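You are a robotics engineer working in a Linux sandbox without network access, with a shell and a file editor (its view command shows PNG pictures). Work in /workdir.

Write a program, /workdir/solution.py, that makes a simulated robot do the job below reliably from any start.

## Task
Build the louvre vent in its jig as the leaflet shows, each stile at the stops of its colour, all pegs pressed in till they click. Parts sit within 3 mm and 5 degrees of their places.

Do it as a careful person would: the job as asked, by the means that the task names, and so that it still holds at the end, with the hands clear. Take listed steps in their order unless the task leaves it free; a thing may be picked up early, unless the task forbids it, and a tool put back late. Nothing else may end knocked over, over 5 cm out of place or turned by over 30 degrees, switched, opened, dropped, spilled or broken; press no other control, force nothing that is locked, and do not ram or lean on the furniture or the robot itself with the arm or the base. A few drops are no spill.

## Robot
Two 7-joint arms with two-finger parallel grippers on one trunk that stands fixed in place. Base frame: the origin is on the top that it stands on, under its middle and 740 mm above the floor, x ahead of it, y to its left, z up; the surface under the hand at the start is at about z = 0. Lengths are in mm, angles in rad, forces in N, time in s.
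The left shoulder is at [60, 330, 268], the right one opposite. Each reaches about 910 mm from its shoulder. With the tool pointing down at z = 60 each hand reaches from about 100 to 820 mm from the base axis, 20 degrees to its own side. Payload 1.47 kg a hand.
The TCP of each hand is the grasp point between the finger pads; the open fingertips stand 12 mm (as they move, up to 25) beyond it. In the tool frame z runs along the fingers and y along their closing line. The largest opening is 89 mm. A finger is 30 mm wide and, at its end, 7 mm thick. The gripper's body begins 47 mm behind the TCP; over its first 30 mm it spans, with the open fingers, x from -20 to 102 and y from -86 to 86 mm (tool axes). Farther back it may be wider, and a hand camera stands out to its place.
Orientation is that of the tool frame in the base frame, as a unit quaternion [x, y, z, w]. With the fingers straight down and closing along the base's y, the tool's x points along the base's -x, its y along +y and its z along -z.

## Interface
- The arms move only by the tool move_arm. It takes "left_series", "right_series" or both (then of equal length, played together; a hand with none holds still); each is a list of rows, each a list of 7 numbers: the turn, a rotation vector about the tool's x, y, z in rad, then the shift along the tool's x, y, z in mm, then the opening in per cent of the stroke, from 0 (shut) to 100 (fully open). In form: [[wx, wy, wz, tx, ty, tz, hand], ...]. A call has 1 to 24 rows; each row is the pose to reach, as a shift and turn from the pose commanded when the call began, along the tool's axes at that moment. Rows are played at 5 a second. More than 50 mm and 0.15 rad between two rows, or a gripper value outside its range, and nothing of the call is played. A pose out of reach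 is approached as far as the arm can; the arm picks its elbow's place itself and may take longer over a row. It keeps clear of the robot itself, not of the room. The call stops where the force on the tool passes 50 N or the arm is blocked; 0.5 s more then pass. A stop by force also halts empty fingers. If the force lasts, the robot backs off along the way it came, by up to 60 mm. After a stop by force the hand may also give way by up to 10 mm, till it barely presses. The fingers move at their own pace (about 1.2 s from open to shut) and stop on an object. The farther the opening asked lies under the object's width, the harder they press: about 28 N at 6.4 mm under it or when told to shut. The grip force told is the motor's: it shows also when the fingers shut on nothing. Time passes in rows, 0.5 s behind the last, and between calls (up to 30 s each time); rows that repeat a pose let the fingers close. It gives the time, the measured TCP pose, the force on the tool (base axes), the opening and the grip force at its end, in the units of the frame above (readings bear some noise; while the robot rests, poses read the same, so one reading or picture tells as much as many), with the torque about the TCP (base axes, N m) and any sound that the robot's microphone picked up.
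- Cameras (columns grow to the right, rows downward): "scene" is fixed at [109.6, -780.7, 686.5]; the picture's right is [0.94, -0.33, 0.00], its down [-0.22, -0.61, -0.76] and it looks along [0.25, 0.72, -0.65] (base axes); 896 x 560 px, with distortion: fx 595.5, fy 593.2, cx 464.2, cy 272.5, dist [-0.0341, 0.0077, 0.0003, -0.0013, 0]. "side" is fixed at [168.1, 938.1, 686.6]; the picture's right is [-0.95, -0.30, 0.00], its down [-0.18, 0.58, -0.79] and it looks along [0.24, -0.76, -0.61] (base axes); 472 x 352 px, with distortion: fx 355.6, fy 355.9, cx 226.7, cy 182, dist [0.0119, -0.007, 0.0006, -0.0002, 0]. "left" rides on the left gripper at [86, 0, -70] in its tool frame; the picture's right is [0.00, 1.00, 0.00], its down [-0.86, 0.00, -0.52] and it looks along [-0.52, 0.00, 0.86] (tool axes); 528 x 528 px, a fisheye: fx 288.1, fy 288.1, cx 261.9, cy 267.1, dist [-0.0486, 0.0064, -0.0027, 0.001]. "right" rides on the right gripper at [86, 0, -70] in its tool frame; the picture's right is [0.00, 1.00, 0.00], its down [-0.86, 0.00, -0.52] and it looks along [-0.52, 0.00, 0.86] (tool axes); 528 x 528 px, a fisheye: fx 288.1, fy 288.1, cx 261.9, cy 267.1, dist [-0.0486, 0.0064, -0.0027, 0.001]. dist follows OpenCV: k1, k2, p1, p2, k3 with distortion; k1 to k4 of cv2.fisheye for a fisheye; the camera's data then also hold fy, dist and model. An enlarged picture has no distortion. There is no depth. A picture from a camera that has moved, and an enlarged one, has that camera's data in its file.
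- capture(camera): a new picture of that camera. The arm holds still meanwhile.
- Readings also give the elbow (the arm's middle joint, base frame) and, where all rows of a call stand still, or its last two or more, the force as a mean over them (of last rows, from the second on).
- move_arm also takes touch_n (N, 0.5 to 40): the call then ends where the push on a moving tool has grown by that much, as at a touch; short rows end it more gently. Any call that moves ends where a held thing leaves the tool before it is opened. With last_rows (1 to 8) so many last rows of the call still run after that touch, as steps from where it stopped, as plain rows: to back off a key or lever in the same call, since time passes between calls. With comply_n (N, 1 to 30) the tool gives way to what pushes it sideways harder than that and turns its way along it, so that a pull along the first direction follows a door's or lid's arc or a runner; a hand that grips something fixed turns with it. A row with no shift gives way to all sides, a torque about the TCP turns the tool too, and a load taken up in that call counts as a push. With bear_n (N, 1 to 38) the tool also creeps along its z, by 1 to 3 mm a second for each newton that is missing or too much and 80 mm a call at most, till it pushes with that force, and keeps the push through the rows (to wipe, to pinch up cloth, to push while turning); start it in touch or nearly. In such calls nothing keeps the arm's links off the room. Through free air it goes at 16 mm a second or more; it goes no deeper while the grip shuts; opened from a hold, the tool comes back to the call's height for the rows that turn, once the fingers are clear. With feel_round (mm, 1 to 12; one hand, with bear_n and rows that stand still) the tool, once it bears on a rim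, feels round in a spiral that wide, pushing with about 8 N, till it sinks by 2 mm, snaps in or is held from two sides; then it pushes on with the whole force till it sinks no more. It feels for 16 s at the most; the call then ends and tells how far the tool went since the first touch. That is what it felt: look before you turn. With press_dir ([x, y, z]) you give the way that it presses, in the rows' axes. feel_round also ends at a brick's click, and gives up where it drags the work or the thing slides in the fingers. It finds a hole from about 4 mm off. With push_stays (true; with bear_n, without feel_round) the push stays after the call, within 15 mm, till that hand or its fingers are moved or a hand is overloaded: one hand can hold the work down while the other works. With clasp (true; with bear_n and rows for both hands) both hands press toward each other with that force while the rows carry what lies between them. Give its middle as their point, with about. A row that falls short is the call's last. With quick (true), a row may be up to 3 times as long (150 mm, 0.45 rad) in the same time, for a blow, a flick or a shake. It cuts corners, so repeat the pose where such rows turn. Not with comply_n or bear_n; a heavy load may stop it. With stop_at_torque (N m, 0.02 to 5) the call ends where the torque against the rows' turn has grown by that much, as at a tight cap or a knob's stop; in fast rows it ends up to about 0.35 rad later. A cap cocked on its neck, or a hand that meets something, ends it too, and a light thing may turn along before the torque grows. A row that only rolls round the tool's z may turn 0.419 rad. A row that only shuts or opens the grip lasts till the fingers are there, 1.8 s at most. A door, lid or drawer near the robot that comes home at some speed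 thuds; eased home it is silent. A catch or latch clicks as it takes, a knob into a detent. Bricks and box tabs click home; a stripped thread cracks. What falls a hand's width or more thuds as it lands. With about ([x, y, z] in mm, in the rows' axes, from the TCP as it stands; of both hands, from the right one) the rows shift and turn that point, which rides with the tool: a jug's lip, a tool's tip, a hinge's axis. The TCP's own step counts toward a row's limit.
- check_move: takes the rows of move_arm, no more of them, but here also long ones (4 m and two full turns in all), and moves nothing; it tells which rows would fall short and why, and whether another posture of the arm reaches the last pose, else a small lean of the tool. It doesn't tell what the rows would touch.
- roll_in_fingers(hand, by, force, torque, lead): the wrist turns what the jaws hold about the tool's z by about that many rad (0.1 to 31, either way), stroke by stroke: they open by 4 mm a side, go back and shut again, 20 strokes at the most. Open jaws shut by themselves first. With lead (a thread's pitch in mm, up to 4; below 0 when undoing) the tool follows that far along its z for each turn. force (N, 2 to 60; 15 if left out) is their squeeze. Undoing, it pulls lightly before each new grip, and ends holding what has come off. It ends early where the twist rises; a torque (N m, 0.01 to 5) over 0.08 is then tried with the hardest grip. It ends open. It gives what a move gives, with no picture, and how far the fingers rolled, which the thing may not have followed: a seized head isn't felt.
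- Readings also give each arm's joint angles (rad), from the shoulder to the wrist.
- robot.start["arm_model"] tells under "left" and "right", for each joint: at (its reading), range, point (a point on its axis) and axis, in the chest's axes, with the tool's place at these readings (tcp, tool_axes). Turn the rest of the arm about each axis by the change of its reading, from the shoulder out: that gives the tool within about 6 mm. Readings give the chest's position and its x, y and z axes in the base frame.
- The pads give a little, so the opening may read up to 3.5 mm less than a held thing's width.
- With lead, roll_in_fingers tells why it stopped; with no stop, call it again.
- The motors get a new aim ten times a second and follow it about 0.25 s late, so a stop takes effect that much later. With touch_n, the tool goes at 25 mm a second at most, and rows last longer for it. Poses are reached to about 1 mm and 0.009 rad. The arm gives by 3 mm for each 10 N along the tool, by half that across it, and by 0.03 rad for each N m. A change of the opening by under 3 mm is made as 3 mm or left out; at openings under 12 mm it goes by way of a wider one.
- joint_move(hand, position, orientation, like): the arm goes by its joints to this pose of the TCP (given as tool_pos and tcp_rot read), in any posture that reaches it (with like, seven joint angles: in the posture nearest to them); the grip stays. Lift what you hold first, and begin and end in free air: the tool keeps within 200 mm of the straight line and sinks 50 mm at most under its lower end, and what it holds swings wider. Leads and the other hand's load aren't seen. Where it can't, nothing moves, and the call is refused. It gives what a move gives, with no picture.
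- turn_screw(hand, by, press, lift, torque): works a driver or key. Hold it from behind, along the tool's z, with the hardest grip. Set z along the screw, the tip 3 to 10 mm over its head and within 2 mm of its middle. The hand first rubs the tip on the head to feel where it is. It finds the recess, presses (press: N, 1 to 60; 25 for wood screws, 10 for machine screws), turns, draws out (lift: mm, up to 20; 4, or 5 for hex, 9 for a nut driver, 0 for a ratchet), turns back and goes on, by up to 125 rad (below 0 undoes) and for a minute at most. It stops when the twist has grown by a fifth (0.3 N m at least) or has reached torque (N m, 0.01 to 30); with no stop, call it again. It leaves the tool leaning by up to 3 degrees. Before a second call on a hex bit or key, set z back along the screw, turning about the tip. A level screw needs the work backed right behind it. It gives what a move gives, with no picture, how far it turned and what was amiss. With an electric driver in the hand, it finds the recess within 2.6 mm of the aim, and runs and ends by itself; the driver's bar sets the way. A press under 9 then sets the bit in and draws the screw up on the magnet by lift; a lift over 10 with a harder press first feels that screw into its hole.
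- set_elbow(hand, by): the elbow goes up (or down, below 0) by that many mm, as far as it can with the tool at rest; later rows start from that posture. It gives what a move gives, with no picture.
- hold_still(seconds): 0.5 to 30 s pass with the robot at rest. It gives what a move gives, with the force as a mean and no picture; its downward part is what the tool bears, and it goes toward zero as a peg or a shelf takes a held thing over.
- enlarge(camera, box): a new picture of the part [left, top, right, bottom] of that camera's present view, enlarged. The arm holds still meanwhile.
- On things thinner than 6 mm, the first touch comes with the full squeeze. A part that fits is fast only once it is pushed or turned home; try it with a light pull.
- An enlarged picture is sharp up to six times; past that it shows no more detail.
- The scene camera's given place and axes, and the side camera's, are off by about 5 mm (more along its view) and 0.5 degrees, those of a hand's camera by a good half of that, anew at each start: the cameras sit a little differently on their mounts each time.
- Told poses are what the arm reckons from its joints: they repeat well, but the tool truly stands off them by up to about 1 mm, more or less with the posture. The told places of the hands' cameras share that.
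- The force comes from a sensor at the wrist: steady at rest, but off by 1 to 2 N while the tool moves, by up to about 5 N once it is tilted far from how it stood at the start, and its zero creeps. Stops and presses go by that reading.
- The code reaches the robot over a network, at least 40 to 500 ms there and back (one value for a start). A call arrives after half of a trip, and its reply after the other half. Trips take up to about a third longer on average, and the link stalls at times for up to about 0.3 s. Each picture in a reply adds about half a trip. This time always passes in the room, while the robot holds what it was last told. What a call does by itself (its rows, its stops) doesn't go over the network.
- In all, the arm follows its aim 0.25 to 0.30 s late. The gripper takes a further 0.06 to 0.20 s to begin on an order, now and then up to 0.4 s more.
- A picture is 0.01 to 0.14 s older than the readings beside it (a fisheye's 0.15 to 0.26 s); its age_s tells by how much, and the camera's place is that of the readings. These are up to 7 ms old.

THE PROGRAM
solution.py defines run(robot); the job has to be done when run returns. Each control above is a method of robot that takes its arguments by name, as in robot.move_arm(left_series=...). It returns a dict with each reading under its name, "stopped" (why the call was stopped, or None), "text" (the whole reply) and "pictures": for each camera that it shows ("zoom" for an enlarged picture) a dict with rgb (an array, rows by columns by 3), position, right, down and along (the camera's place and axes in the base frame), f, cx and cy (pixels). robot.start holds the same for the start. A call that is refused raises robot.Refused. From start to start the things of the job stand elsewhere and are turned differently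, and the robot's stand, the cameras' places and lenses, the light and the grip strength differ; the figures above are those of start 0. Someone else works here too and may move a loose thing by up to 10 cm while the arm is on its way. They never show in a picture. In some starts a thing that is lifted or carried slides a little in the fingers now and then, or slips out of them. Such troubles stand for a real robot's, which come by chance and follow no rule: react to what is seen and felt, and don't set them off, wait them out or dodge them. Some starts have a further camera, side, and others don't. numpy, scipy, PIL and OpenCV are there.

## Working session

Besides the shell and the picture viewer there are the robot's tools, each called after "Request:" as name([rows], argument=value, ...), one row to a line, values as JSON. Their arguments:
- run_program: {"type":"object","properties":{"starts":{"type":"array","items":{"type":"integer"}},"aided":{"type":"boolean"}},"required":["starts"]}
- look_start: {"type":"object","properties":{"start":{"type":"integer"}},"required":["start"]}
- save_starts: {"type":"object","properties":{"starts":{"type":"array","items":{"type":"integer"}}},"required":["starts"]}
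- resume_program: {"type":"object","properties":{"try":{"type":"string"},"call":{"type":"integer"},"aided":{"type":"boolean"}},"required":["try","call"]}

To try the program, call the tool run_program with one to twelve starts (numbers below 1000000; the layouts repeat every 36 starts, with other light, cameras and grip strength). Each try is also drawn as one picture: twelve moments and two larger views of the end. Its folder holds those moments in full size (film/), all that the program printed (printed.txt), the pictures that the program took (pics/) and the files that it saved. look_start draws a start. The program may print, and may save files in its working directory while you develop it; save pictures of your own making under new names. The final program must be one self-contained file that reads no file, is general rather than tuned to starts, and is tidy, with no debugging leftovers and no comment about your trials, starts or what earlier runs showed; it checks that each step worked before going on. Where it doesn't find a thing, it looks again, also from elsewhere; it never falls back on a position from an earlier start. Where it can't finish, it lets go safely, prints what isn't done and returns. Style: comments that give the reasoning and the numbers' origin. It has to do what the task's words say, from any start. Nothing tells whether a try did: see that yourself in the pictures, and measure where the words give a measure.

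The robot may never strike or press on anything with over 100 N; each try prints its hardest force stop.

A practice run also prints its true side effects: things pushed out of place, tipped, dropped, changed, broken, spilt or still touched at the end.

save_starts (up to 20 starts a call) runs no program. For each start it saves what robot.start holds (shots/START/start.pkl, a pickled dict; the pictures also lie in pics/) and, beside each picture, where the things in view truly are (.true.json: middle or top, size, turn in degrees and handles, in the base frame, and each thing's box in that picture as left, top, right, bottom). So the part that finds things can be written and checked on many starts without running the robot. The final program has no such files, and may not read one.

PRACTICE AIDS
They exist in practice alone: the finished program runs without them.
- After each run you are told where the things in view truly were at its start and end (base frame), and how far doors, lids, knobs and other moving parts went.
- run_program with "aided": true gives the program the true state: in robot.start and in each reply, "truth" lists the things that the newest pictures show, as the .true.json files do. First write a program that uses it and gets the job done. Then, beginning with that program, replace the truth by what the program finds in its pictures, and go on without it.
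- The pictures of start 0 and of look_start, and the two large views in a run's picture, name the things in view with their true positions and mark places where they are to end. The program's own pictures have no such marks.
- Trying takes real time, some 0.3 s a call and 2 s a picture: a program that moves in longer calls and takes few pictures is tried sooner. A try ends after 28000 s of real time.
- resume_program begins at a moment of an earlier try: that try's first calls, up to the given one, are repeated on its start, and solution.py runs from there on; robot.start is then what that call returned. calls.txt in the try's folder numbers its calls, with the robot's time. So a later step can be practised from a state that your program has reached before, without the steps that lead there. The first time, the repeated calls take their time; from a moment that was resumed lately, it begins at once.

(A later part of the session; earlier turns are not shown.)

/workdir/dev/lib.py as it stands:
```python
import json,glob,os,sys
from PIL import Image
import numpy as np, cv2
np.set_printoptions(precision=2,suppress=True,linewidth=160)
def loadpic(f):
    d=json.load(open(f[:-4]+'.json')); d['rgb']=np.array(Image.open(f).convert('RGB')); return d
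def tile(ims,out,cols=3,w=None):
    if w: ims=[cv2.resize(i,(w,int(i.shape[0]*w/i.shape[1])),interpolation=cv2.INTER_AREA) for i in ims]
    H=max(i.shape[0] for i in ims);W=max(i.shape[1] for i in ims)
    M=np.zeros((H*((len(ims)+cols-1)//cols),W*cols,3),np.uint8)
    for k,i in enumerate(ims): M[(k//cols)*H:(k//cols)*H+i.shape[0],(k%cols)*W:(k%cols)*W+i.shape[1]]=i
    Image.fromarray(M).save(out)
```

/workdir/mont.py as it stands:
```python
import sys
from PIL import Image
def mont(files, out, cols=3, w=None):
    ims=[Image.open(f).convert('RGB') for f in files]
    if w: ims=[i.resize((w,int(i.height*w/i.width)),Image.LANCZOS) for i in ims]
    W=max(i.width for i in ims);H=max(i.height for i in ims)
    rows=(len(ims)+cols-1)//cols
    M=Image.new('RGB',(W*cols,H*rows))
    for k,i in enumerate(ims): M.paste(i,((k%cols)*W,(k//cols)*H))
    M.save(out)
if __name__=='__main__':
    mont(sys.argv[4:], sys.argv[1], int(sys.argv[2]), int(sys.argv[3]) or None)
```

```bash
cd /workdir && cat dev/wrap.py build.py dev/off.py dev/fake.py dev/sub.py; ls runs | tail -20; ls runs/016_start11
```

```text
# ======== development wrapper ========
import pickle, base64, time, traceback, zlib
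np.set_printoptions(precision=2, suppress=True, linewidth=220)
DEV = dict(n=0, shown=0)
def fmt(a):
    if isinstance(a, (float, np.floating)): return f"{a:.2f}"
    if isinstance(a, np.ndarray) and a.shape == (6,): return f"<{np.degrees(a[:3]).round(1)} {a[3:].round(1)}>"
    return str(a).replace("\n", " / ")
NOTES = open("notes.txt", "w")
import builtins
def note(*args): builtins.print(f"[{DEV['n']}]", *map(fmt, args), file=NOTES, flush=True)
def print(*args, file=None, **kw):
    if file: return builtins.print(*args, file=file, **kw)
    note("!!", *args); builtins.print(f"[{DEV['n']}]", *args)
def show(view, things, tag):
    s = 2 if view.rgb.shape[0] < 600 else 1
    im = cv2.resize(view.rgb.astype(np.uint8), None, fx=s, fy=s, interpolation=cv2.INTER_CUBIC)
    for k, t in enumerate(things):
        _, px, *_ = drawn_edges(view, t.shape, t.place, things[0].solids(0.5) if k else ())
        for u in px: cv2.circle(im, tuple(np.round(((u + 0.5) * s - 0.5) * 16).astype(int)), 14, (0, 255, 0) if k == 0 else (0, 200, 255), -1, cv2.LINE_AA, 4)
    DEV['shown'] += 1
    if DEV.get('truth') and tag != 'found':
        o = DEV['job'].active.origin; m = apply(o, things[0].middle)
        c = [t for t in DEV['truth'] if things[0].shape.name.split()[-1] in t['name'] and 'centre' in t]
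        if c:
            t = min(c, key=lambda t: np.linalg.norm(t['centre'] - m)); np.linalg.norm(t['centre'] - m) < 25 and note("      true-est", tag, ((t['centre'] - m) @ o[:3, :3]).round(1))
    cv2.imwrite(f"o{DEV['n']:04d}_{tag}{DEV['shown'] if tag == 'found' else ''}.jpg", im[..., ::-1])
class Logged:
    def __init__(self, robot):
        self.r, self.start, self.Refused = robot, robot.start, robot.Refused
        self.log = open("log.txt", "w")
    def __getattr__(self, name):
        def call(**kw):
            DEV['n'] += 1
            t = time.time()
            try: r = getattr(self.r, name)(**kw)
            except self.Refused as e:
                print(DEV['n'], name, "REFUSED", e, file=self.log, flush=True); note("REFUSED", name, e); raise
            side = next((k[:-7] for k in kw if k.endswith("_series")), kw.get("hand"))
            out = [DEV['n'], name, side, {k: (len(v) if k.endswith("_series") else v) for k, v in kw.items()}, f"{time.time() - t:.1f}s"]
            if side and side + "_tool_pos" in r:
                out += [r['clock']] + [np.array(r[f"{side}_{k}"]) for k in ("tool_pos", "force", "finger_gap", "joint angles")] + [r['stopped']]
                extra = {k: v for k, v in r.items() if k not in self.start and k != 'truth' and 'joints allow' not in k}
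                if extra: out.append(extra)
            elif name == "check_move": out.append(r['text'][:200])
            if r.get('truth'): DEV['truth'] = r['truth']
            print(*out, file=self.log, flush=True)
            return r
        return call
SHAPES = {s.name: s for s in globals().copy().values() if isinstance(s, Shape)}
def dump(job, k):
    st = dict(k=k, n=DEV['n'], active=job.active and job.active.side, things=[(t.shape.name, {a: b for a, b in vars(t).items() if a != 'shape'}) for t in job.things],
              arms=[{a: b for a, b in vars(arm).items() if a not in ('robot', 'first_view', 'load')} for arm in job.both], back=job.back, working=[a.side for a in job.arms],
              first=[{a: b for a, b in job.both[0].robot.start['pictures'][s].items() if a != 'rgb'} for s in ('right', 'left')],
              start={a: b for a, b in job.both[0].robot.start.items() if a not in ('pictures', 'text', 'truth')})
    pickle.dump(st, open(f"state{k:02d}_{DEV['n']}.pkl", "wb"))
def run(robot):
    robot = Logged(robot); first = 0
    if STATE:
        st = pickle.loads(zlib.decompress(base64.b64decode(STATE)))
        robot.start = dict(st['start'], text='', pictures={s: dict(p, rgb=np.zeros((528, 528, 3), np.uint8) + 60) for s, p in zip(('right', 'left'), st['first'])})
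    job = DEV['job'] = Job(robot)
    if STATE:
        first, DEV['n'] = st['k'], st['n']
        job.back, job.arms = st['back'], [a for a in job.both if a.side in st['working']]
        for arm, d in zip(job.both, st['arms']):
            vars(arm).update(d)
            if arm.side == st['active']: job.active = arm
        for name, d in st['things']:
            t = Thing(SHAPES[name], None); vars(t).update(d); job.things.append(t)
    t0 = time.time()
    try:
        for k, (name, step) in enumerate(job.steps()):
            if k < first or any(s in name for s in SKIP): continue
            dump(job, k)
            if k >= LAST: break
            note("=====", k, name, f"{time.time() - t0:.0f}s")
            (job.attempt(name, step) if hasattr(job, 'attempt') else step())
        else:
            dump(job, k + 1); note("===== ALL DONE")
    except Exception:
        print(traceback.format_exc()[-500:])
    if hasattr(job, 'finish') and LAST > 50: job.finish()
    print("end", k, name, f"{time.time() - t0:.0f}s", f"cpu {time.process_time():.0f}s")
import sys,glob,base64,zlib,re
# build.py [last=N] [state=path] | final
a=dict(x.split('=') if '=' in x else (x,1) for x in sys.argv[1:])
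src=''.join(open(f).read() for f in sorted(glob.glob('/workdir/src/*.py')))
if 'final' in a:
    src=re.sub(r'^ *(note|show)\(.*\n','',src,flags=re.M)
else:
    st=base64.b64encode(zlib.compress(open(glob.glob(a['state'])[0],'rb').read())).decode() if 'state' in a else ''
    if st: print(glob.glob(a['state']))
    src+=f"\nSTATE={st!r}\nLAST={a.get('last',99)}\nSKIP={[s for s in a.get('skip','').split(',') if s]}\n"+open('/workdir/dev/wrap.py').read()
compile(src,'solution.py','exec')
open('/workdir/solution.py','w').write(src)
# offline helpers: load the sources, views with a run's calibration
import sys; sys.path.insert(0,'/workdir/dev')
from lib import *
import pickle
def note(*a): print(*a)
def show(*a): pass
for _f in sorted(glob.glob('/workdir/src/*.py')): exec(compile(open(_f).read(),_f,'exec'))
CAM=pose((86,0,-70),np.array([[0,1,0],[-0.8558,0,-0.5173],[-0.5173,0,0.8558]]).T)
def state(run,k='*'): return pickle.load(open(sorted(glob.glob(f'/workdir/runs/{run}/state{k}*.pkl') or glob.glob(f'/workdir/runs/{run}*/state{k}*.pkl'))[-1],'rb'))
def picfile(run,n):
    d=sorted(glob.glob(f'/workdir/runs/{run}*'))[0]
    if not os.path.exists(d+'/log.txt'): return glob.glob(f'{d}/pics/{n:03d}_*.png')[0]
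    ns=[int(l.split()[0]) for l in open(d+'/log.txt') if l.split()[1] in ('capture','enlarge')]
    fs=sorted(glob.glob(d+'/pics/*.png'),key=lambda f:int(os.path.basename(f).split('_')[0]))
    return fs[len(fs)-len(ns):][ns.index(n)]
def getview(run,n,arm,gap=88.8):
    f=picfile(run,n)
    v=View(loadpic(f),inv(arm['origin']),arm['mount'],[],arm['tint'])
    v.tool=inv(arm['origin'])@v.told@inv(CAM); v.blockers=[(v.tool@m,h+1) for m,h in hand_boxes(gap)[:8]]
    return v
def overlay(view,items,s=2,others=()):
    im=cv2.resize(view.rgb.astype(np.uint8),None,fx=s,fy=s,interpolation=cv2.INTER_CUBIC)
    for shape,place in items:
        _,px,*_=drawn_edges(view,shape,place,others)
        for u in px: cv2.circle(im,tuple(np.round(((u+0.5)*s-0.5)*16).astype(int)),14,(0,255,0),-1,cv2.LINE_AA,4)
    return im
import re
SH={s.name:s for s in list(globals().values()) if isinstance(s,Shape)}
def p6(t):
    v=np.array([float(x) for x in re.findall(r'-?\d+\.?\d*(?:e-?\d+)?',t)][:6]); v[:3]=np.radians(v[:3]); return from_six(v)
def f6(m): a=to_six(m); return f"<{np.degrees(a[:3]).round(1)} {a[3:].round(1)}>"
def events(run):
    d=sorted(glob.glob(f'/workdir/runs/{run}*'))[0]; st=state(run); arms={a['side']:a for a in st['arms']}
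    for l in open(d+'/notes.txt'):
        m=re.match(r'\[(\d+)\] (\w+) (.*)',l)
        if not m: continue
        n,kind,rest=int(m[1]),m[2],m[3]
        if kind=='take': grip=p6(rest); wd=[float(x) for x in re.findall(r'\d+\.?\d*',rest[rest.index('>'):].replace('float64',''))]
        if kind=='confirm':
            m=re.match(r'(.*) (left|right) ',rest); shape,side=SH[m[1]],m[2]
        if kind in('confirm','held'): yield n,kind,shape,arms[side],grip,wd,rest
from off import *
def fakejob(run,k='*'):
    st=state(run,k)
    class R:
        start=dict(st['start'], text='', pictures={s: dict(p, rgb=np.zeros((528, 528, 3), np.uint8) + 60) for s, p in zip(('right', 'left'), st['first'])})
    job=Job(R())
    job.back=st.get('back',385); job.arms=[a for a in job.both if a.side in st.get('working',('left','right'))]
    for arm,d in zip(job.both,st['arms']):
        vars(arm).update(d); arm.reaches=lambda poses:True
        if arm.side==st['active']: job.active=arm
    job.use=lambda arm:None
    for name,d in st['things']:
        t=Thing(SH[name],None); vars(t).update(d); job.things.append(t)
    return job
def sub(f,*pairs):
    f='/workdir/'+f
    s=open(f).read()
    for a,b in zip(pairs[::2],pairs[1::2]):
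        assert s.count(a)==1,(f,a,s.count(a)); s=s.replace(a,b)
    open(f,'w').write(s)
011_start0
012_start0
013_start0
014_start1
014_start2
014_start5
015_start11
015_start12
015_start16
015_start19
015_start3
015_start4
015_start6
015_start9
016_start1
016_start11
016_start19
016_start2
016_start4
016_start9
calls.txt
film
film.png
log.txt
notes.txt
o0062_close.jpg
o0063_close.jpg
o0064_close.jpg
o0065_close.jpg
o0070_take.jpg
o0072_take.jpg
o0078_held.jpg
o0084_held.jpg
o0090_held.jpg
o0106_take.jpg
o0108_take.jpg
o0114_held.jpg
o0121_inspect.jpg
o0126_take.jpg
o0128_take.jpg
o0133_held.jpg
o0139_inspect.jpg
o0143_take.jpg
o0145_take.jpg
o0151_held.jpg
o0156_held.jpg
o0161_held.jpg
o0173_take.jpg
o0175_take.jpg
o0180_held.jpg
o0185_held.jpg
o0190_held.jpg
o0202_take.jpg
o0204_take.jpg
o0209_held.jpg
o0215_inspect.jpg
o0219_take.jpg
o0221_take.jpg
o0226_held.jpg
o0232_inspect.jpg
o0236_take.jpg
o0238_take.jpg
o0243_held.jpg
o0249_inspect.jpg
o0253_take.jpg
o0255_take.jpg
o0261_held.jpg
o0266_held.jpg
o0271_held.jpg
o0277_inspect.jpg
o0286_take.jpg
o0288_take.jpg
o0297_held.jpg
o0303_inspect.jpg
o0308_take.jpg
o0310_take.jpg
o0315_held.jpg
o0320_held.jpg
o0326_inspect.jpg
o0330_take.jpg
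o0332_take.jpg
o0337_held.jpg
o0343_inspect.jpg
o0347_take.jpg
o0349_take.jpg
o0355_held.jpg
o0360_freed.jpg
o0364_take.jpg
o0366_take.jpg
o0371_held.jpg
o0376_held.jpg
o0383_freed.jpg
o0388_take.jpg
o0390_take.jpg
o0395_held.jpg
o0400_freed.jpg
o0404_take.jpg
o0406_take.jpg
o0411_held.jpg
o0416_freed.jpg
o0448_take.jpg
o0450_take.jpg
o0455_held.jpg
o0461_inspect.jpg
o0468_take.jpg
o0470_take.jpg
o0475_held.jpg
o0481_inspect.jpg
o0485_take.jpg
o0491_close.jpg
o0495_take.jpg
o0501_close.jpg
o0505_take.jpg
o0511_close.jpg
o0515_take.jpg
o0521_close.jpg
o0525_take.jpg
o0527_take.jpg
o0533_held.jpg
o0538_held.jpg
o0543_freed.jpg
o0552_take.jpg
o0554_take.jpg
o0560_held.jpg
o0565_freed.jpg
o0569_take.jpg
o0571_take.jpg
o0577_held.jpg
o0582_freed.jpg
o0586_take.jpg
o0588_take.jpg
o0599_take.jpg
o0601_take.jpg
o0607_held.jpg
o0612_freed.jpg
pics
printed.txt
solution.py
state00_0.pkl
state01_65.pkl
state02_121.pkl
state03_139.pkl
state04_215.pkl
state05_232.pkl
state06_249.pkl
state07_277.pkl
state08_303.pkl
state09_326.pkl
state10_343.pkl
state11_360.pkl
state12_383.pkl
state13_400.pkl
state14_416.pkl
state15_422.pkl
state16_428.pkl
state17_436.pkl
state18_443.pkl
state19_461.pkl
state20_481.pkl
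state21_543.pkl
state22_565.pkl
state23_582.pkl
state24_612.pkl
```

```bash
cd /workdir && cut -c1-220 runs/016_start11/notes.txt | grep -v "^.*cand" | tail -150
```

```text
[388]       true-est take [-2.2  0.3  1.6]
[390] confirm corner peg right 0.85 <[ 0.4 -0.7  0. ] [-0.5 -0.1 -0.2]>
[390]       true-est take [-2.6  1.1  1.8]
[395] held 0.73 <[0.9 1.3 0. ] [0.3 1.3 0.5]>
[395] sight 0.72 <[-0.2  0.  -0. ] [-1.8 -2.2 -0.3]>
[395] holder 0.78 <[-0.   0.  -0.1] [ 0.7 -0.1  0.2]>
[395]       true-est held [0.8 1.1 1.2]
[397] in 25.00 <[-0.   0.  -0.2] [  0.1   0.5 -24.4]> [-0.3 -0.1  2.3]
[400]       true-est freed [-0.3 -0.9  1.5]
[400] ===== 13 corner peg 832s
[402] take <[-155.9   90.     0. ] [ 0.  -0.  67.9]> (np.float64(10.0), np.float64(20.0), 0)
[404] confirm corner peg right 0.52 <[-0.1  0.7 -0.8] [-1.3  0.8 -2.9]>
[404]       true-est take [0.3 0.4 2.6]
[406] confirm corner peg right 0.67 <[-0.3 -0.2 -0. ] [-0.2  0.9  0.8]>
[406]       true-est take [1.3 0.7 1.9]
[411] held 0.64 <[-1.8 -1.2  0. ] [ 0.1 -0.1 -1.5]>
[411] sight 0.50 <[0.  0.1 0.1] [-0.5 -0.8 -0.1]>
[411] holder 0.78 <[-0. -0.  0.] [-0.3 -0.   0. ]>
[411]       true-est held [1.7 1.4 3.8]
[413] in 25.00 <[-0.1  0.2  0. ] [ -0.1   0.1 -24. ]> [-1.3 -0.7  2.7]
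[416]       true-est freed [-1.3 -0.   2.2]
[416] ===== 14 corner peg 864s
[420] touch <[ 0.1  0.1 -0.1] [ -2.8  -0.1 -13. ]> [ 0.  -0.5  1. ]
[421] press <[0.1 0.8 0.1] [-2.8 -0.  -1.5]> [ 0.3 -3.4 16. ] 1
[422] ===== 15 corner peg 885s
[426] touch <[-0.   0.2  0.2] [  0.4   0.6 -11. ]> [ 0.3 -0.6  0.8]
[427] press <[-0.1  0.3  0.2] [ 1.7  1.3 -0.3]> [ 0.4  0.  14.8] 1
[428] ===== 16 corner peg 908s
[434] touch <[-0.1 -0.1  0.2] [ -0.3   2.7 -11.7]> [ 0.2  0.1 -0.3]
[435] press <[0.2 0.3 0.1] [ 0.7  2.4 -0.6]> [-0.3  2.  21.5] 1
[436] ===== 17 corner peg 932s
[441] touch <[ 0.  -0.1 -0.1] [  0.2   0.1 -12.8]> [ 0.  -0.5  0.3]
[442] press <[-0.2  0.1  0.1] [ 1.7 -0.2 -0.5]> [-2.3 -1.3 23. ] 1
[443] ===== 18 cover bead 952s
[446] take <[  0. 180.   0.] [-0.   0.  26.3]> (32, 46, np.float64(0.0))
[448] confirm cover bead left 0.96 <[-0.  -0.2  0.1] [-0.6 -1.4 -0.8]>
[448]       true-est take [-0.6  0.2  0.2]
[450] confirm cover bead left 0.89 <[-0.   0.1 -0. ] [0.6 0.5 0.1]>
[450]       true-est take [0.1 0.6 0.1]
[455] held 0.86 <[ 0.1 -0.1 -0.1] [-0.2  0.1 -0.3]>
[455] sight 0.73 <[0.1 0.2 0.1] [-0.6  1.6 -0.7]>
[455]       true-est held [ 0.3 -0.4  0.9]
[457] in <[ 0.1  0.2 -0.2] [-0.3  0.4  0.3]> [ 0.3 -1.4  3.2]
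[461] sight 0.75 <[-0.1  0.1  0.1] [-0.4  0.4  1. ]>
[461]       true-est inspect [-0.5  0.5 -0.9]
[461] inspect cover bead 0.85 <[-0.   0.4 -0.2] [-0.1  0.5  0.2]> 1.15
[461] ===== 19 cover bead 980s
[464] take <[  0. 180.   0.] [-0.   0.  26.3]> (32, 46, np.float64(0.0))
[468] confirm cover bead right 0.89 <[0.2 0.2 0.2] [ 0.4 -0.1  0.7]>
[468]       true-est take [-0.4  0.   0.2]
[470] confirm cover bead right 0.86 <[ 0.3 -0.2 -0. ] [-0.   0.  -0.2]>
[470]       true-est take [-0.4  0.   0.4]
[475] held 0.78 <[ 0.3 -0.1 -0.2] [ 1.9 -0.2 -0.2]>
[475] sight 0.63 <[ 0.1  0.1 -0.1] [-0.5  0.8 -0. ]>
[475]       true-est held [-0.3 -1.6  0.3]
[477] in <[-0.   0.1 -0.1] [ 0.2 -1.3 -0.3]> [-0.2  0.4  2.7]
[481] sight 0.61 <[ 0.   0.  -0.1] [-0.3  0.6 -0.5]>
[481]       true-est inspect [ 0.1 -2.1  0.3]
[481] inspect cover bead 0.71 <[ 0.1  0.4 -0.2] [0.1 0.2 0.1]> 0.97
[481] ===== 20 button peg 1007s
[483] take <[ -0.4 135.4   0.2] [-20.8  -0.1  39.5]> (np.float64(16.0), np.float64(26.0), 1.0)
[485] confirm button peg right 0.68 <[ 0.1  1.3 -0. ] [ 0.5  0.8 -1.5]>
[487] !! button peg: the button peg did not come between the fingers
[491] close [161.6  202.12   5.99] 0.62
[493] take <[ -0.3 135.    0.1] [-21.3  -0.1  38.9]> (np.float64(16.0), np.float64(26.0), 1.0)
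[495] confirm button peg right 0.70 <[-0.2  0.9  0.8] [ 0.3 -0.2 -0.6]>
[497] !! button peg: the button peg did not come between the fingers
[501] close [161.74 201.82   6.05] 0.62
[503] take <[  0.5 135.5  -0.2] [-21.1   0.2  39.2]> (np.float64(16.0), np.float64(26.0), 1.0)
[505] confirm button peg right 0.68 <[-0.1  1.3 -0.8] [ 1.1 -0.9 -1.1]>
[507] !! button peg: the button peg did not come between the fingers
[511] close [161.63 202.06   6.19] 0.62
[513] take <[ -0.4 135.3   0.1] [-21.   -0.1  39.3]> (np.float64(16.0), np.float64(26.0), 1.0)
[515] confirm button peg right 0.69 <[-0.1  1.2 -0. ] [ 0.5 -0.1 -1.2]>
[517] !! button peg: the button peg did not come between the fingers
[521] close [161.27 201.99   5.71] 0.63
[523] take <[  1.8 141.9  -0.6] [-21.3   0.5  39.9]> (np.float64(16.0), np.float64(26.0), 0.52)
[525] confirm button peg right 0.72 <[-0.3  0.8 -1.5] [ 0.2  1.2 -1.7]>
[525]       true-est take [-0.7 -1.1  1.7]
[527] confirm button peg right 0.69 <[0.1 1.2 0. ] [-0.8  0.1  0.1]>
[527]       true-est take [-0.8 -1.   1.2]
[533] held 0.69 <[-0.3  1.4  0. ] [1.8 1.4 0.7]>
[533] sight 0.86 <[ 0.1 -0.  -0.1] [ 0.1 -0.   0.3]>
[533] holder 0.86 <[-0. -0. -0.] [-0. -0.  0.]>
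[533]       true-est held [-4.2 -1.9 -0.3]
[535] in 7.62 <[-0.  -0.   0.1] [-0.8  0.3 -0.6]> [-0.3 -0.3  0.7]
[538] held 0.71 <[ 0.5  1.5 -0. ] [-2.2 -0.3  0.2]>
[538] sight 0.87 <[ 0.1 -0.  -0. ] [ 0.1 -0.   0.2]>
[538] holder 0.87 <[-0. -0. -0.] [-0. -0.  0.]>
[538]       true-est held [-2.2 -1.8 -0.2]
[540] in 7.03 <[ 0.   0.1 -0. ] [-0.5 -0.3 -7.7]> [-0.5 -0.6  0.1]
[543]       true-est freed [-0.9 -1.6 -5.5]
[543] ===== 21 button peg 1140s
[548] take <[ -1.  142.8   0.3] [-20.4  -0.3  40.8]> (np.float64(16.0), np.float64(26.0), 0.52)
[552] confirm button peg right 0.73 <[0.6 1.7 0.8] [ 0.1  1.1 -1.7]>
[554] confirm button peg right 0.70 <[-0.   0.7  0. ] [-0.7 -0.3  0.4]>
[560] held 0.70 <[-0.5  0.2  0. ] [-0.6  0.7  0.5]>
[560] sight 0.47 <[-0.1 -0.2 -0.6] [-0.6 -1.9 -0.3]>
[560] holder 0.75 <[ 0.   0.  -0.1] [ 0.5 -0.   0.1]>
[562] in 8.66 <[-0.2  0.   0.1] [ 0.1  0.  -8.6]> [ 0.2 -0.2 -0.1]
[565] ===== 22 button peg 1193s
[567] take <[  0.1 150.   -0. ] [-18.1   0.   43.3]> (np.float64(16.0), np.float64(26.0), 0.0)
[569] confirm button peg right 0.70 <[0.3 1.2 0. ] [ 1.3  0.1 -1.5]>
[569]       true-est take [-0.6  0.3  1.6]
[571] confirm button peg right 0.68 <[-0.   0.6 -0. ] [-0.6 -0.3  0.3]>
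[571]       true-est take [-0.3  0.   1.2]
[577] held 0.80 <[ 0.1 -0.4 -0. ] [-0.4 -0.3  0.3]>
[577] sight 0.94 <[-0. -0. -0.] [ 0.1 -0.  -0.2]>
[577] holder 0.94 <[-0.  0. -0.] [-0. -0. -0.]>
[577]       true-est held [ 1.  -0.3  0.1]
[579] in 11.91 <[-0.3 -0.1  0.3] [  0.2  -0.4 -12.6]> [ 0.6 -0.5  0.3]
[582]       true-est freed [ 1.4 -0.1 -2.5]
[582] ===== 23 button peg 1236s
[584] take <[  0.4 101.   -0.3] [-17.8   0.1  34.9]> (np.float64(16.0), np.float64(26.0), 0.0)
[586] confirm button peg right 0.54 <[-0.2 -0.2 -0.8] [ 0.3  0.3 -0.2]>
[588] confirm button peg right 0.61 <[ 0.4  0.4 -0. ] [-0.2  0.1 -0.3]>
[597] take <[  0.6 149.7  -0.2] [-19.5   0.2  42.5]> (np.float64(16.0), np.float64(26.0), 0.0)
[599] confirm button peg right 0.72 <[ 0.1  0.8 -0.8] [ 0.9  0.6 -2. ]>
[601] confirm button peg right 0.72 <[0.1 0.6 0. ] [-1.  -0.1  0.5]>
[607] held 0.76 <[ 0.1 -0.6  0. ] [-0.7 -0.5  0.8]>
[607] sight 0.89 <[ 0.3 -0.   0.2] [ 0.4  0.2 -0.6]>
[607] holder 0.90 <[-0.  -0.   0.1] [ 0.  -0.1 -0. ]>
[609] in 10.53 <[ 0.2 -0.1  0.1] [  0.1   0.  -11.1]> [ 0.4 -0.7  0.1]
[612] ===== 24 button peg 1301s
[616] touch <[ 0.  -0.1 -0. ] [  0.3  -0.5 -13.8]> [ 0.  -0.4  1.1]
[617] press <[ 0.3  0.1 -0. ] [  0.4  -1.2 -13.4]> [ 0.3  0.6 21.3] 0
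[618] press <[0.1 0.3 0.3] [ -0.   -1.5 -13.2]> [-0.2 -0.6 39.7] 0
[619] !! button peg: the button peg did not click
[624] touch <[ 0.3 -0.2 -0. ] [  0.   -0.1 -13.8]> [-0.3 -0.4  1. ]
[625] press <[-0.2  0.2 -0. ] [  0.3  -0.2 -13.3]> [-0.1  0.4 21.4] 0
[626] press <[-0.4  0.6 -0.1] [  0.8  -0.3 -13.2]> [ 0.1 -1.  37.4] 0
[627] !! button peg: the button peg did not click
[632] touch <[ 0.1 -0.2 -0. ] [  0.3  -0.5 -13.9]> [-0.3 -0.4  1.3]
[633] press <[-0.2  0.1 -0.1] [  0.4  -0.1 -13.4]> [ 0.7  0.6 20.8] 0
[634] press <[-0.5 -0.1  0.2] [  0.8  -1.3 -13.3]> [ 0.4 -0.4 37. ] 0
[635] !! button peg: the button peg did not click
[639] touch <[ 0.1 -0.1 -0.1] [ -0.1  -0.2 -13.9]> [-0.2 -0.5  0.6]
[640] press <[-0.2  0.  -0. ] [  0.3  -0.3 -13.4]> [-0.6  0.1 23.7] 0
[641] press <[-0.6 -0.2 -0.1] [  1.   -0.4 -13.3]> [-0.2 -1.5 40. ] 0
[642] !! button peg: the button peg did not click
[647] touch <[-0.2  0.  -0.1] [  0.7  -0.2 -14. ]> [-0.2 -0.5  1.1]
[648] press <[-0.3  0.5 -0. ] [  0.9   0.1 -13.5]> [-0.2 -0.6 21.6] 0
[649] press <[-0.3  0.4 -0.1] [  1.2   0.3 -13.3]> [ 0.3 -0.7 37.6] 0
[650] !! button peg: the button peg did not click
[655] touch <[0.2 0.  0.2] [  0.    0.3 -13.9]> [ 0.2 -0.4  1.2]
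[656] press <[-0.1 -0.1  0.1] [  0.7   0.2 -13.3]> [-0.6 -0.8 21.8] 0
[657] press <[-0.4 -0.2 -0. ] [  1.1   0.  -13.1]> [ 1.5 -0.8 37.3] 0
[658] !! button peg: the button peg did not click
[658] !! Traceback (most recent call last): /   File "solution.py", line 1706, in run /     (job.attempt(name, step) if hasattr(job, 'attempt') else step()) /      ~~~~~~~~~~~^^^^^^^^^^^^ /   File "solution.py", line 159
[660] !! end 24 button peg 1538s cpu 120s
```

```bash
cd /workdir/runs/016_start11 && cat printed.txt | tail -20; python3 /workdir/mont.py /tmp/m.png 3 600 o0461_inspect.jpg o0481_inspect.jpg o0533_held.jpg o0543_freed.jpg o0560_held.jpg o0565_freed.jpg o0577_held.jpg o0582_freed.jpg o0612_freed.jpg
```

```text
[193] slat 1: the slat does not go into its seat
[487] button peg: the button peg did not come between the fingers
[497] button peg: the button peg did not come between the fingers
[507] button peg: the button peg did not come between the fingers
[517] button peg: the button peg did not come between the fingers
[619] button peg: the button peg did not click
[627] button peg: the button peg did not click
[635] button peg: the button peg did not click
[642] button peg: the button peg did not click
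[650] button peg: the button peg did not click
[658] button peg: the button peg did not click
[658] Traceback (most recent call last):
  File "solution.py", line 1706, in run
    (job.attempt(name, step) if hasattr(job, 'attempt') else step())
     ~~~~~~~~~~~^^^^^^^^^^^^
  File "solution.py", line 1590, in attempt
    raise Trouble(name)
<run_path>.Trouble: button peg

[660] end 24 button peg 1538s cpu 120s
```

View /tmp/m.png

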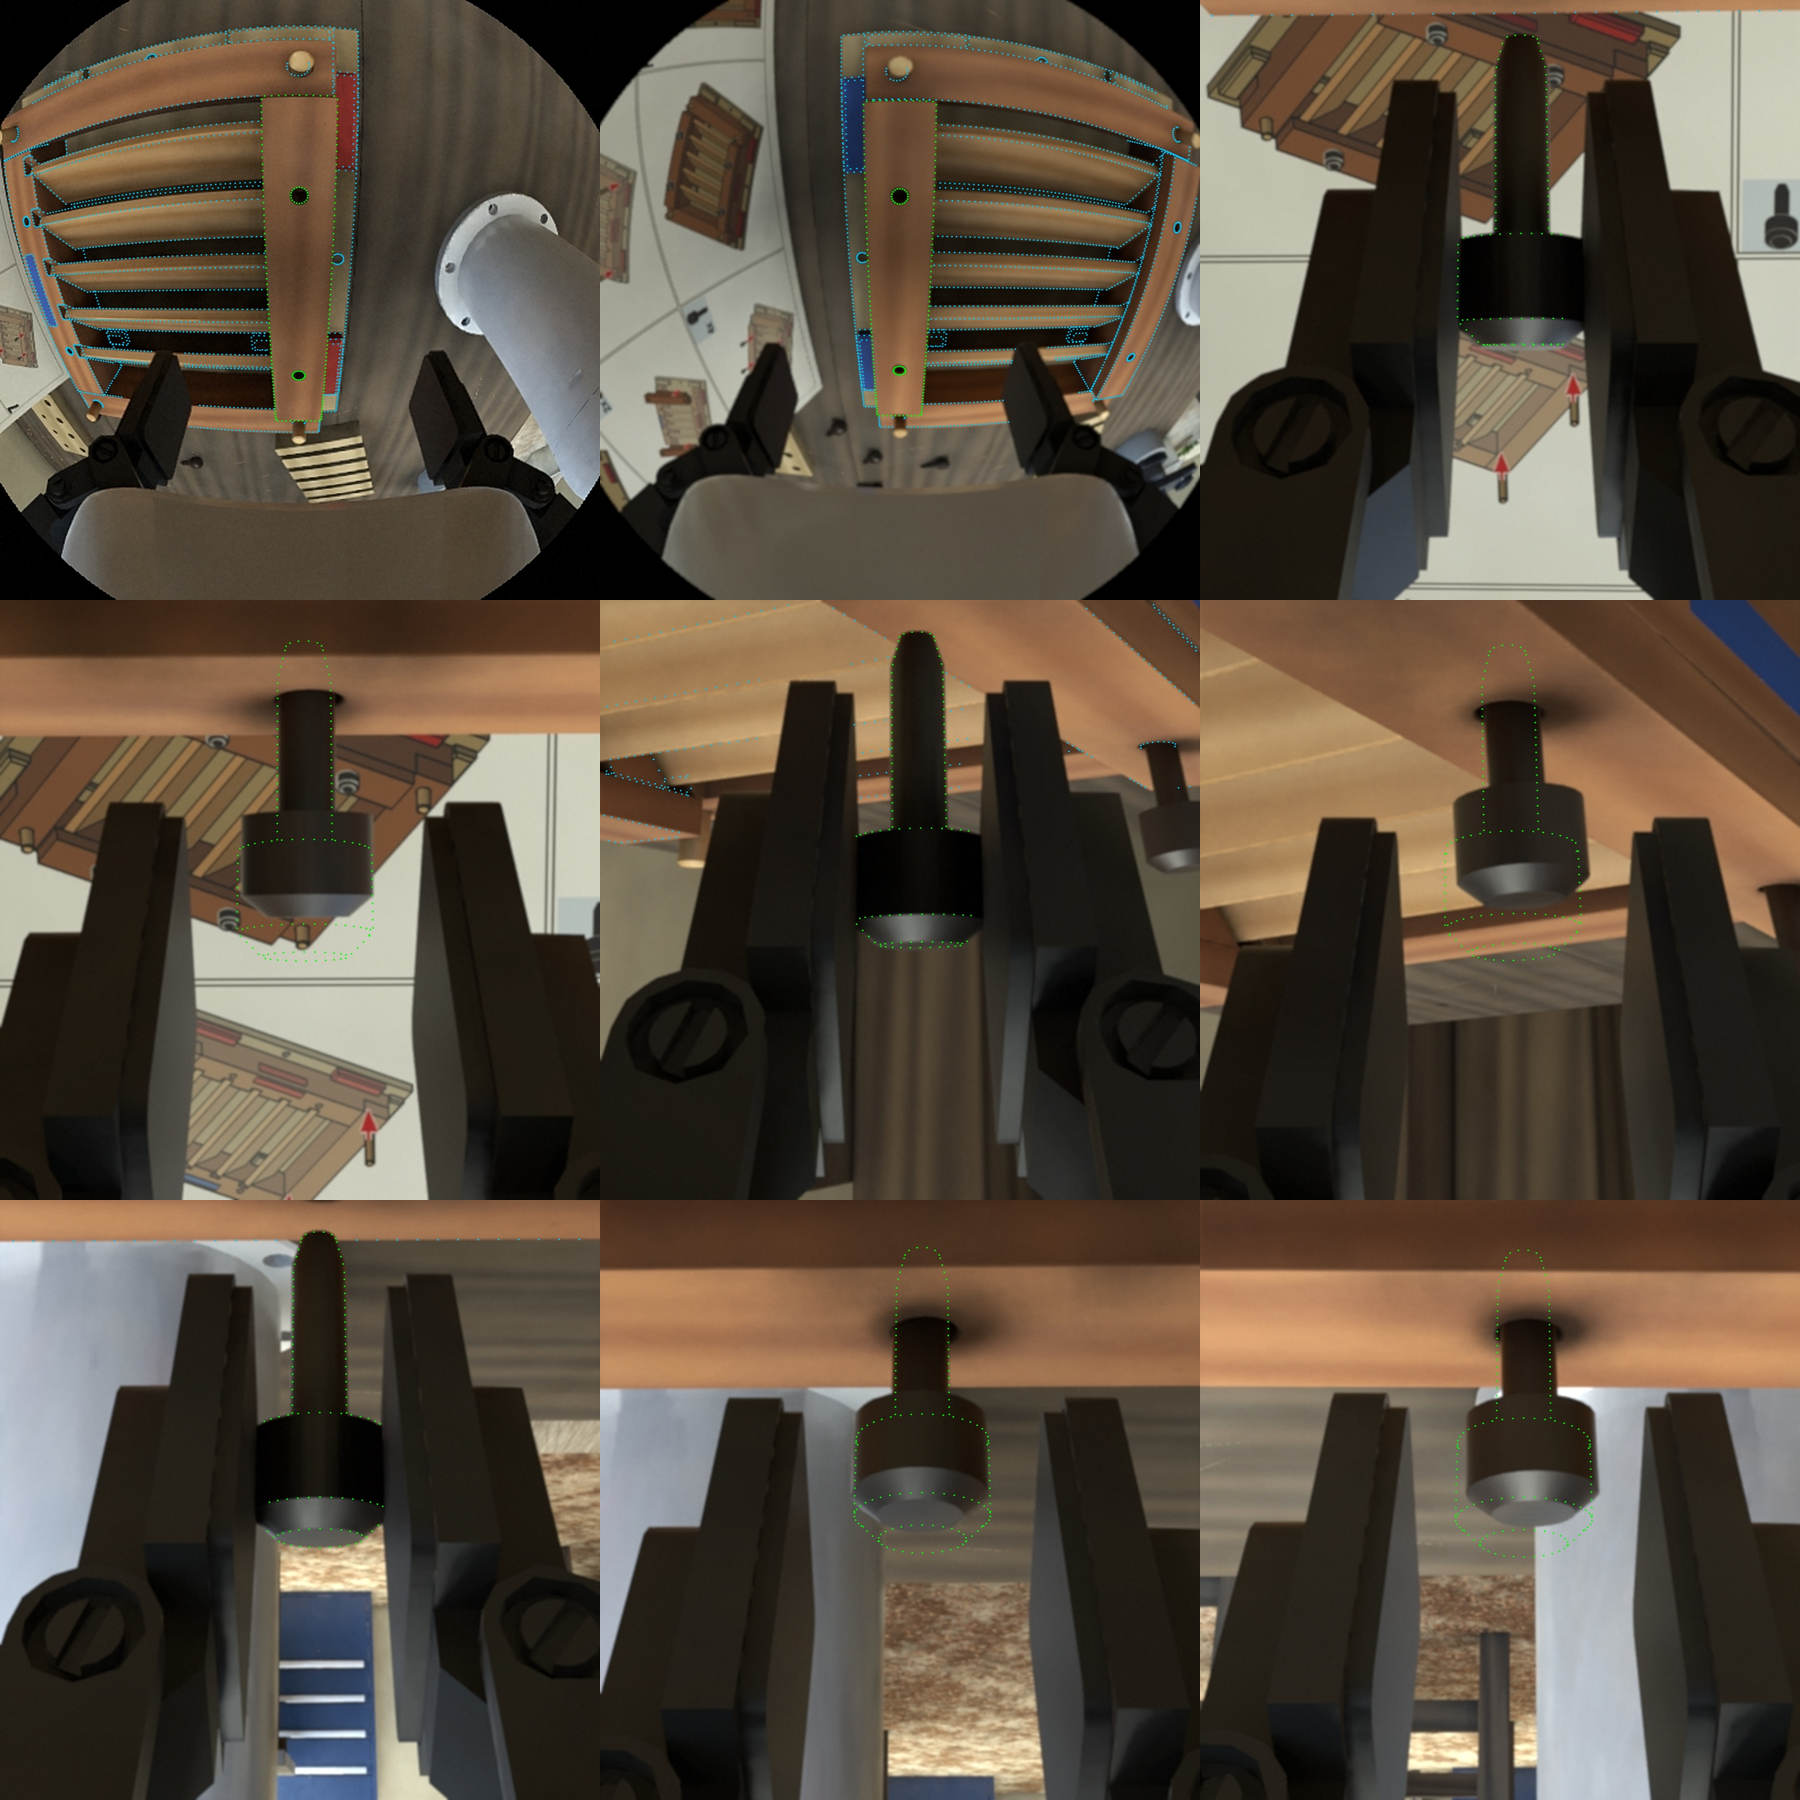

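```bash
cd /workdir && cut -c1-200 runs/016_start11/notes.txt | grep -v "cand\|hole\|true-est" | sed -n 1,130p
```

```text
[0] ===== 0 look round 0s
[17] calib left 4 [-0.79 -3.68 -1.64] [-0.    2.69 -2.15] [ 0.78 -0.53 -1.44] [ 2.99 -1.67 -0.29] [0.62 0.6  1.18 0.49]
[38] calib right 6 [-4.52 -3.1   3.8 ] [-0.03  4.5  -5.55] [-0.12  0.97 -3.83] [ 3.13 -0.09 -0.2 ] <[55.2 64.3 30.6] [18.8  1.4  1.2]>
[62] close [133.24 345.8    6.76] 0.61
[63] close [160.59 202.63   6.26] 0.68
[64] close [124.58 262.56   5.38] 0.61
[65] close [ 45.93 277.6    5.88] 0.69
[65] ===== 1 red stile 115s
[67] take <[-180.    0.    0.] [ 0.  -0.  42.5]> (32, 46, np.float64(0.0))
[70] confirm red stile right 0.79 <[-1.3  0.   0. ] [-0.4 -0.5 -0.4]>
[72] confirm red stile right 0.78 <[-0.4  0.   0. ] [ 0.1 -0.2 -0. ]>
[78] held 0.75 <[-0.3  0.1 -0.2] [-1.7  0.4 -0. ]>
[78] sight 0.68 <[ 0.  -0.  -0.1] [-0.2 -0.3 -0.2]>
[80] in <[-0.2  0.  -0. ] [0.2 1.3 4.6]> [ 0.1 -0.1 -1.4]
[84] held 0.76 <[ 0.1  0.  -0. ] [ 0.1 -0.3  0. ]>
[84] sight 0.68 <[ 0. -0. -0.] [-0.3 -0.2 -0.3]>
[86] in <[-0.2  0.  -0. ] [-0.   1.2  4.7]> [-0.6  0.2 -0.9]
[90] held 0.75 <[-0.  -0.1  0. ] [-0.2  0.  -0.5]>
[90] sight 0.69 <[ 0.1 -0.  -0. ] [-0.4 -0.1 -0.5]>
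[92] in <[-0.2 -0.2  0. ] [0.4 0.8 3.8]> [-1.3 -0.5 -0.4]
[93] !! red stile: the red stile does not go into its seat
[103] take <[-180.    0.    0.] [30.  -0.  42.5]> (32, 46, np.float64(1.0))
[106] confirm red stile right 0.82 <[-0.1 -0.1 -0.4] [ 1.6 -0.4  0.1]>
[108] confirm red stile right 0.75 <[ 0.   0.1 -0. ] [-0.7  0.2 -0.4]>
[114] held 0.77 <[-0.  -0.1 -0. ] [-1.   0.4  0.3]>
[114] sight 0.70 <[ 0.1  0.  -0.1] [-0.3 -0.3 -0.2]>
[116] in <[0.  0.1 0.1] [ 0.3  0.5 -0.5]> [-0.3  0.4  2.4]
[121] sight 0.71 <[ 0.2 -0.2 -0. ] [-0.2  0.3 -0.2]>
[121] inspect red stile 0.75 <[ 0.2  0.1 -0. ] [ 0.1  0.8 -0.2]> 0.92
[121] ===== 2 blue stile 199s
[123] take <[-180.    0.    0.] [ 0.  -0.  42.5]> (32, 46, np.float64(0.0))
[126] confirm blue stile right 0.81 <[-0.4  0.  -0. ] [-0.3  0.4 -1.3]>
[128] confirm blue stile right 0.77 <[-0.1 -0.   0. ] [-0.2 -0.3  0.2]>
[133] held 0.74 <[ 0.1 -0.1 -0. ] [-1.7  0.5 -0.4]>
[133] sight 0.69 <[-0.   0.1  0.1] [-1.   0.2 -0.2]>
[135] in <[ 0.1 -0.1 -0. ] [ 0.1  0.5 -0.4]> [-1.1 -0.1  3.1]
[139] sight 0.68 <[-0.   0.3  0.1] [-0.7  0.1 -0.2]>
[139] inspect blue stile 0.69 <[ 0.   0.3 -0.1] [ 0.2 -0.3  0.5]> 1.31
[139] ===== 3 slat 1 224s
[141] take <[-180.    0.    0.] [-12.    0.   26.8]> (8, 16.5, np.float64(0.0))
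[143] confirm slat right 0.88 <[ 0.   0.  -0.2] [-0.2 -0.5 -1.2]>
[145] confirm slat right 0.79 <[1.1 0.  0.2] [-0.4  0.1  0.4]>
[151] held 0.81 <[-0.1 -0.  -0.6] [ 0.3  0.2 -0.4]>
[151] sight 0.73 <[0.1 0.2 0.1] [-0.6 -0.2 -0.3]>
[153] in <[ 0.3 -0.3  0.5] [ 0.4  0.8 14.2]> [1.3 0.  1.6]
[156] held 0.62 <[0.1 0.  0.7] [ 0.8 -0.5  5.6]>
[156] sight 0.70 <[0.1 0.5 0.2] [-0.5  0.3 -0.2]>
[158] in <[0.1 0.5 0.2] [ 0.1  0.1 14.4]> [-0.1 -0.6  0.3]
[161] held 0.64 <[ 0.1 -0.   0.1] [-0.4 -0.4  0.1]>
[161] sight 0.73 <[0.1 0.4 0.1] [-1.2 -0.1 -0.6]>
[163] in <[-0.2 -0.5  0.7] [ 1.1  0.4 18.6]> [ 1. -1.  1.]
[164] !! slat 1: the slat does not go into its seat
[171] take <[-180.    0.    0.] [-12.    0.   26.8]> (8, 16.5, np.float64(0.0))
[173] confirm slat right 0.92 <[-0.8  0.  -1.2] [ 7.7 -0.1 -0.6]>
[175] confirm slat right 0.78 <[-1.4  0.  -0.1] [ 0.  -0.   0.7]>
[180] held 0.82 <[-0.1 -0.  -0.6] [-0.7  0.2 -0.9]>
[180] sight 0.70 <[0.1 0.4 0.2] [-1.2 -0.2 -0.2]>
[182] in <[-0.1 -0.6  0.6] [ 0.4  1.3 13.3]> [-0.4 -1.2  1.5]
[185] held 0.62 <[0.2 0.  0.4] [ 0.9 -0.5  5.9]>
[185] sight 0.70 <[-0.1  0.5  0.1] [-0.9  0.5 -0.5]>
[187] in <[-0.2 -0.3  0.4] [ 0.8  0.3 20.1]> [ 1.  -0.4  1.3]
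[190] held 0.62 <[0.  0.  0.7] [ 0.4 -0.1 -0. ]>
[190] sight 0.72 <[-0.   0.4  0.1] [-0.7  0.5 -0.5]>
[192] in <[ 0.2 -0.2  0.5] [ 0.1  0.4 19. ]> [-0.2 -1.4  0.9]
[193] !! slat 1: the slat does not go into its seat
[200] take <[-180.    0.    0.] [-12.    0.   26.8]> (8, 16.5, np.float64(0.0))
[202] confirm slat right 0.93 <[-0.   0.   0.5] [ 4.2  0.4 -0.7]>
[204] confirm slat right 0.79 <[-0.1  0.  -0.1] [-0.1  0.2  0.6]>
[209] held 0.81 <[-0.2 -0.  -0.5] [ 0.1  0.5 -0.9]>
[209] sight 0.68 <[-0.1  0.5  0.2] [-1.   1.1 -0.6]>
[211] in <[ 0.3 -0.2 -0.1] [ 0.5 -0.1  0. ]> [-0.1 -0.7  1.5]
[215] sight 0.73 <[-0.1  0.5  0.3] [-0.4  0.1 -0.4]>
[215] inspect slat 0.86 <[-0.1 -0.   0.2] [-0.7 -0.5 -1.2]> 1.66
[215] ===== 4 slat 2 419s
[217] take <[-180.    0.    0.] [-12.    0.   26.8]> (8, 16.5, np.float64(0.0))
[219] confirm slat right 0.91 <[-0.1  0.  -0.8] [-0.4  0.2 -1. ]>
[221] confirm slat right 0.78 <[-0.1  0.  -0.2] [-0.4  0.  -0. ]>
[226] held 0.80 <[-0.1 -0.  -0.2] [-1.   0.4 -1.1]>
[226] sight 0.65 <[-0.2  0.6  0.2] [-0.6  0.7 -0.1]>
[228] in <[ 0.2 -0.3  0. ] [ 0.3  0.1 -1.1]> [-1.6 -5.   3.5]
[232] sight 0.68 <[-0.1  0.5  0.2] [-0.4  0.6 -0.5]>
[232] inspect slat 0.82 <[-0.1 -0.   0.1] [-0.4 -0.4 -1.1]> 1.32
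[232] ===== 5 slat 3 457s
[234] take <[-180.    0.    0.] [-12.    0.   26.8]> (8, 16.5, np.float64(0.0))
[236] confirm slat right 0.90 <[-0.5  0.  -0.7] [-0.3 -0.5 -1.5]>
[238] confirm slat right 0.78 <[0.1 0.  0. ] [-0.8  0.1  0.4]>
[243] held 0.80 <[-0.1 -0.  -0.1] [-0.4  0.3 -0.8]>
[243] sight 0.65 <[-0.3  0.6  0.3] [-0.6  0.2  0.5]>
[245] in <[ 0.2 -0.1 -0.1] [ 0.2 -0.3 -1.2]> [-1.3 -3.7  4. ]
[249] sight 0.70 <[-0.2  0.4  0.2] [-0.6  0.4  0.2]>
[249] inspect slat 0.84 <[-0.  -0.   0.1] [-0.5 -0.4 -1.4]> 1.59
[249] ===== 6 slat 4 498s
[251] take <[-180.    0.    0.] [-12.    0.   26.8]> (8, 16.5, np.float64(0.0))
[253] confirm slat right 0.93 <[ 0.4 -0.  -0.8] [ 0.2  0.4 -0.9]>
[255] confirm slat right 0.83 <[-0.7  0.  -0. ] [-0.4 -0.3  0.2]>
[261] held 0.85 <[-0.1 -0.  -0.6] [-0.8  0.1 -0.9]>
[261] sight 0.67 <[-0.4  0.5  0.2] [-0.4 -0.4  0.3]>
[263] in <[-0.  -0.5  0.6] [ 1.4  0.7 13.7]> [-0.6 -0.8  3.5]
[266] held 0.62 <[0.2 0.  1.3] [ 4.6 -0.9  6.4]>
[266] sight 0.67 <[-0.4  0.5  0.1] [-0.3 -0.5  0.3]>
[268] in <[-0.  -0.3 -0.1] [ 4.9  0.1 47.1]> [-0.1 -1.   0.9]
[271] held 0.74 <[-0.4  0.  -0.6] [ 2.3  1.1 -0.4]>
[271] sight 0.66 <[-0.3  0.4  0.1] [-0.3 -0.2  0.4]>
[273] in <[0.1 0.1 0. ] [1.9 0.1 0.2]> [ 4.7 -3.6  6.7]
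[277] sight 0.69 <[-0.2  0.3  0.1] [-0.5 -0.6  0.3]>
[277] inspect slat 0.84 <[-0.1 -0.   0.2] [ 0.7 -0.4  1.1]> 1.56
[277] ===== 7 slat 5 573s
[282] take <[  0. 180.   0.] [12.   0.  26.8]> (8, 16.5, np.float64(0.0))
[286] confirm slat right 0.86 <[ 1.  -0.  -0.7] [ 1.1  1.7 -1. ]>
[288] confirm slat right 0.77 <[-1.5 -0.   0.3] [-0.1 -0.  -0.3]>
[297] held 0.89 <[-0.3  0.   0.2] [-0.5  0.9  0.3]>
[297] sight 0.72 <[-0.3  0.1  0. ] [-1.6 -0.6  0.7]>
[299] in <[ 0.1 -0.3  0.2] [ 0.2  0.2 -1.1]> [ 0.9 -2.3  4.7]
[303] sight 0.73 <[-0.3  0.3  0.1] [-0.9 -0.5  0.4]>
[303] inspect slat 0.85 <[-0.5  0.  -0. ] [ 0.3 -0.3 -1.7]> 1.82
[303] ===== 8 rail 630s
[305] take <[-180.    0.    0.] [ 0.  -0.  51.7]> (30, 44, np.float64(0.0))
[308] confirm rail right 0.84 <[-0.2 -0.3 -0.2] [-0.1 -0.8 -0. ]>
[310] confirm rail right 0.78 <[-0.2  0.3  0.1] [-0. -0. -1.]>
[315] held 0.75 <[-0.4 -0.1 -0.2] [-0.3  0.8  0.3]>
[315] sight 0.68 <[-0.2  0.3  0. ] [-0.1 -0.6  0.1]>
[317] in <[-0.  -0.4 -0. ] [0.5 0.7 5.1]> [-0.4  0.6  0.2]
[320] held 0.74 <[ 0.  -0.2 -0.1] [-0.1 -0.  -0.2]>
[320] sight 0.65 <[-0.2  0.3  0.1] [-0.2 -0.5 -0. ]>
[322] in <[ 0.4 -0.1 -0.2] [ 0.3  0.5 -0.7]> [-1.8  0.   4.3]
[326] sight 0.66 <[-0.   0.4  0. ] [-0.2 -0.5  0.4]>
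[326] inspect rail 0.82 <[ 0.3 -0.2 -0.1] [ 0.5  0.2 -0.8]> 1.33
[326] ===== 9 rail 681s
[328] take <[-180.    0.    0.] [ 0.  -0.  51.7]> (30, 44, np.float64(0.0))
[330] confirm rail right 0.81 <[ 0.1 -0.6 -0.1] [ 0.3 -0.2  0.1]>
```

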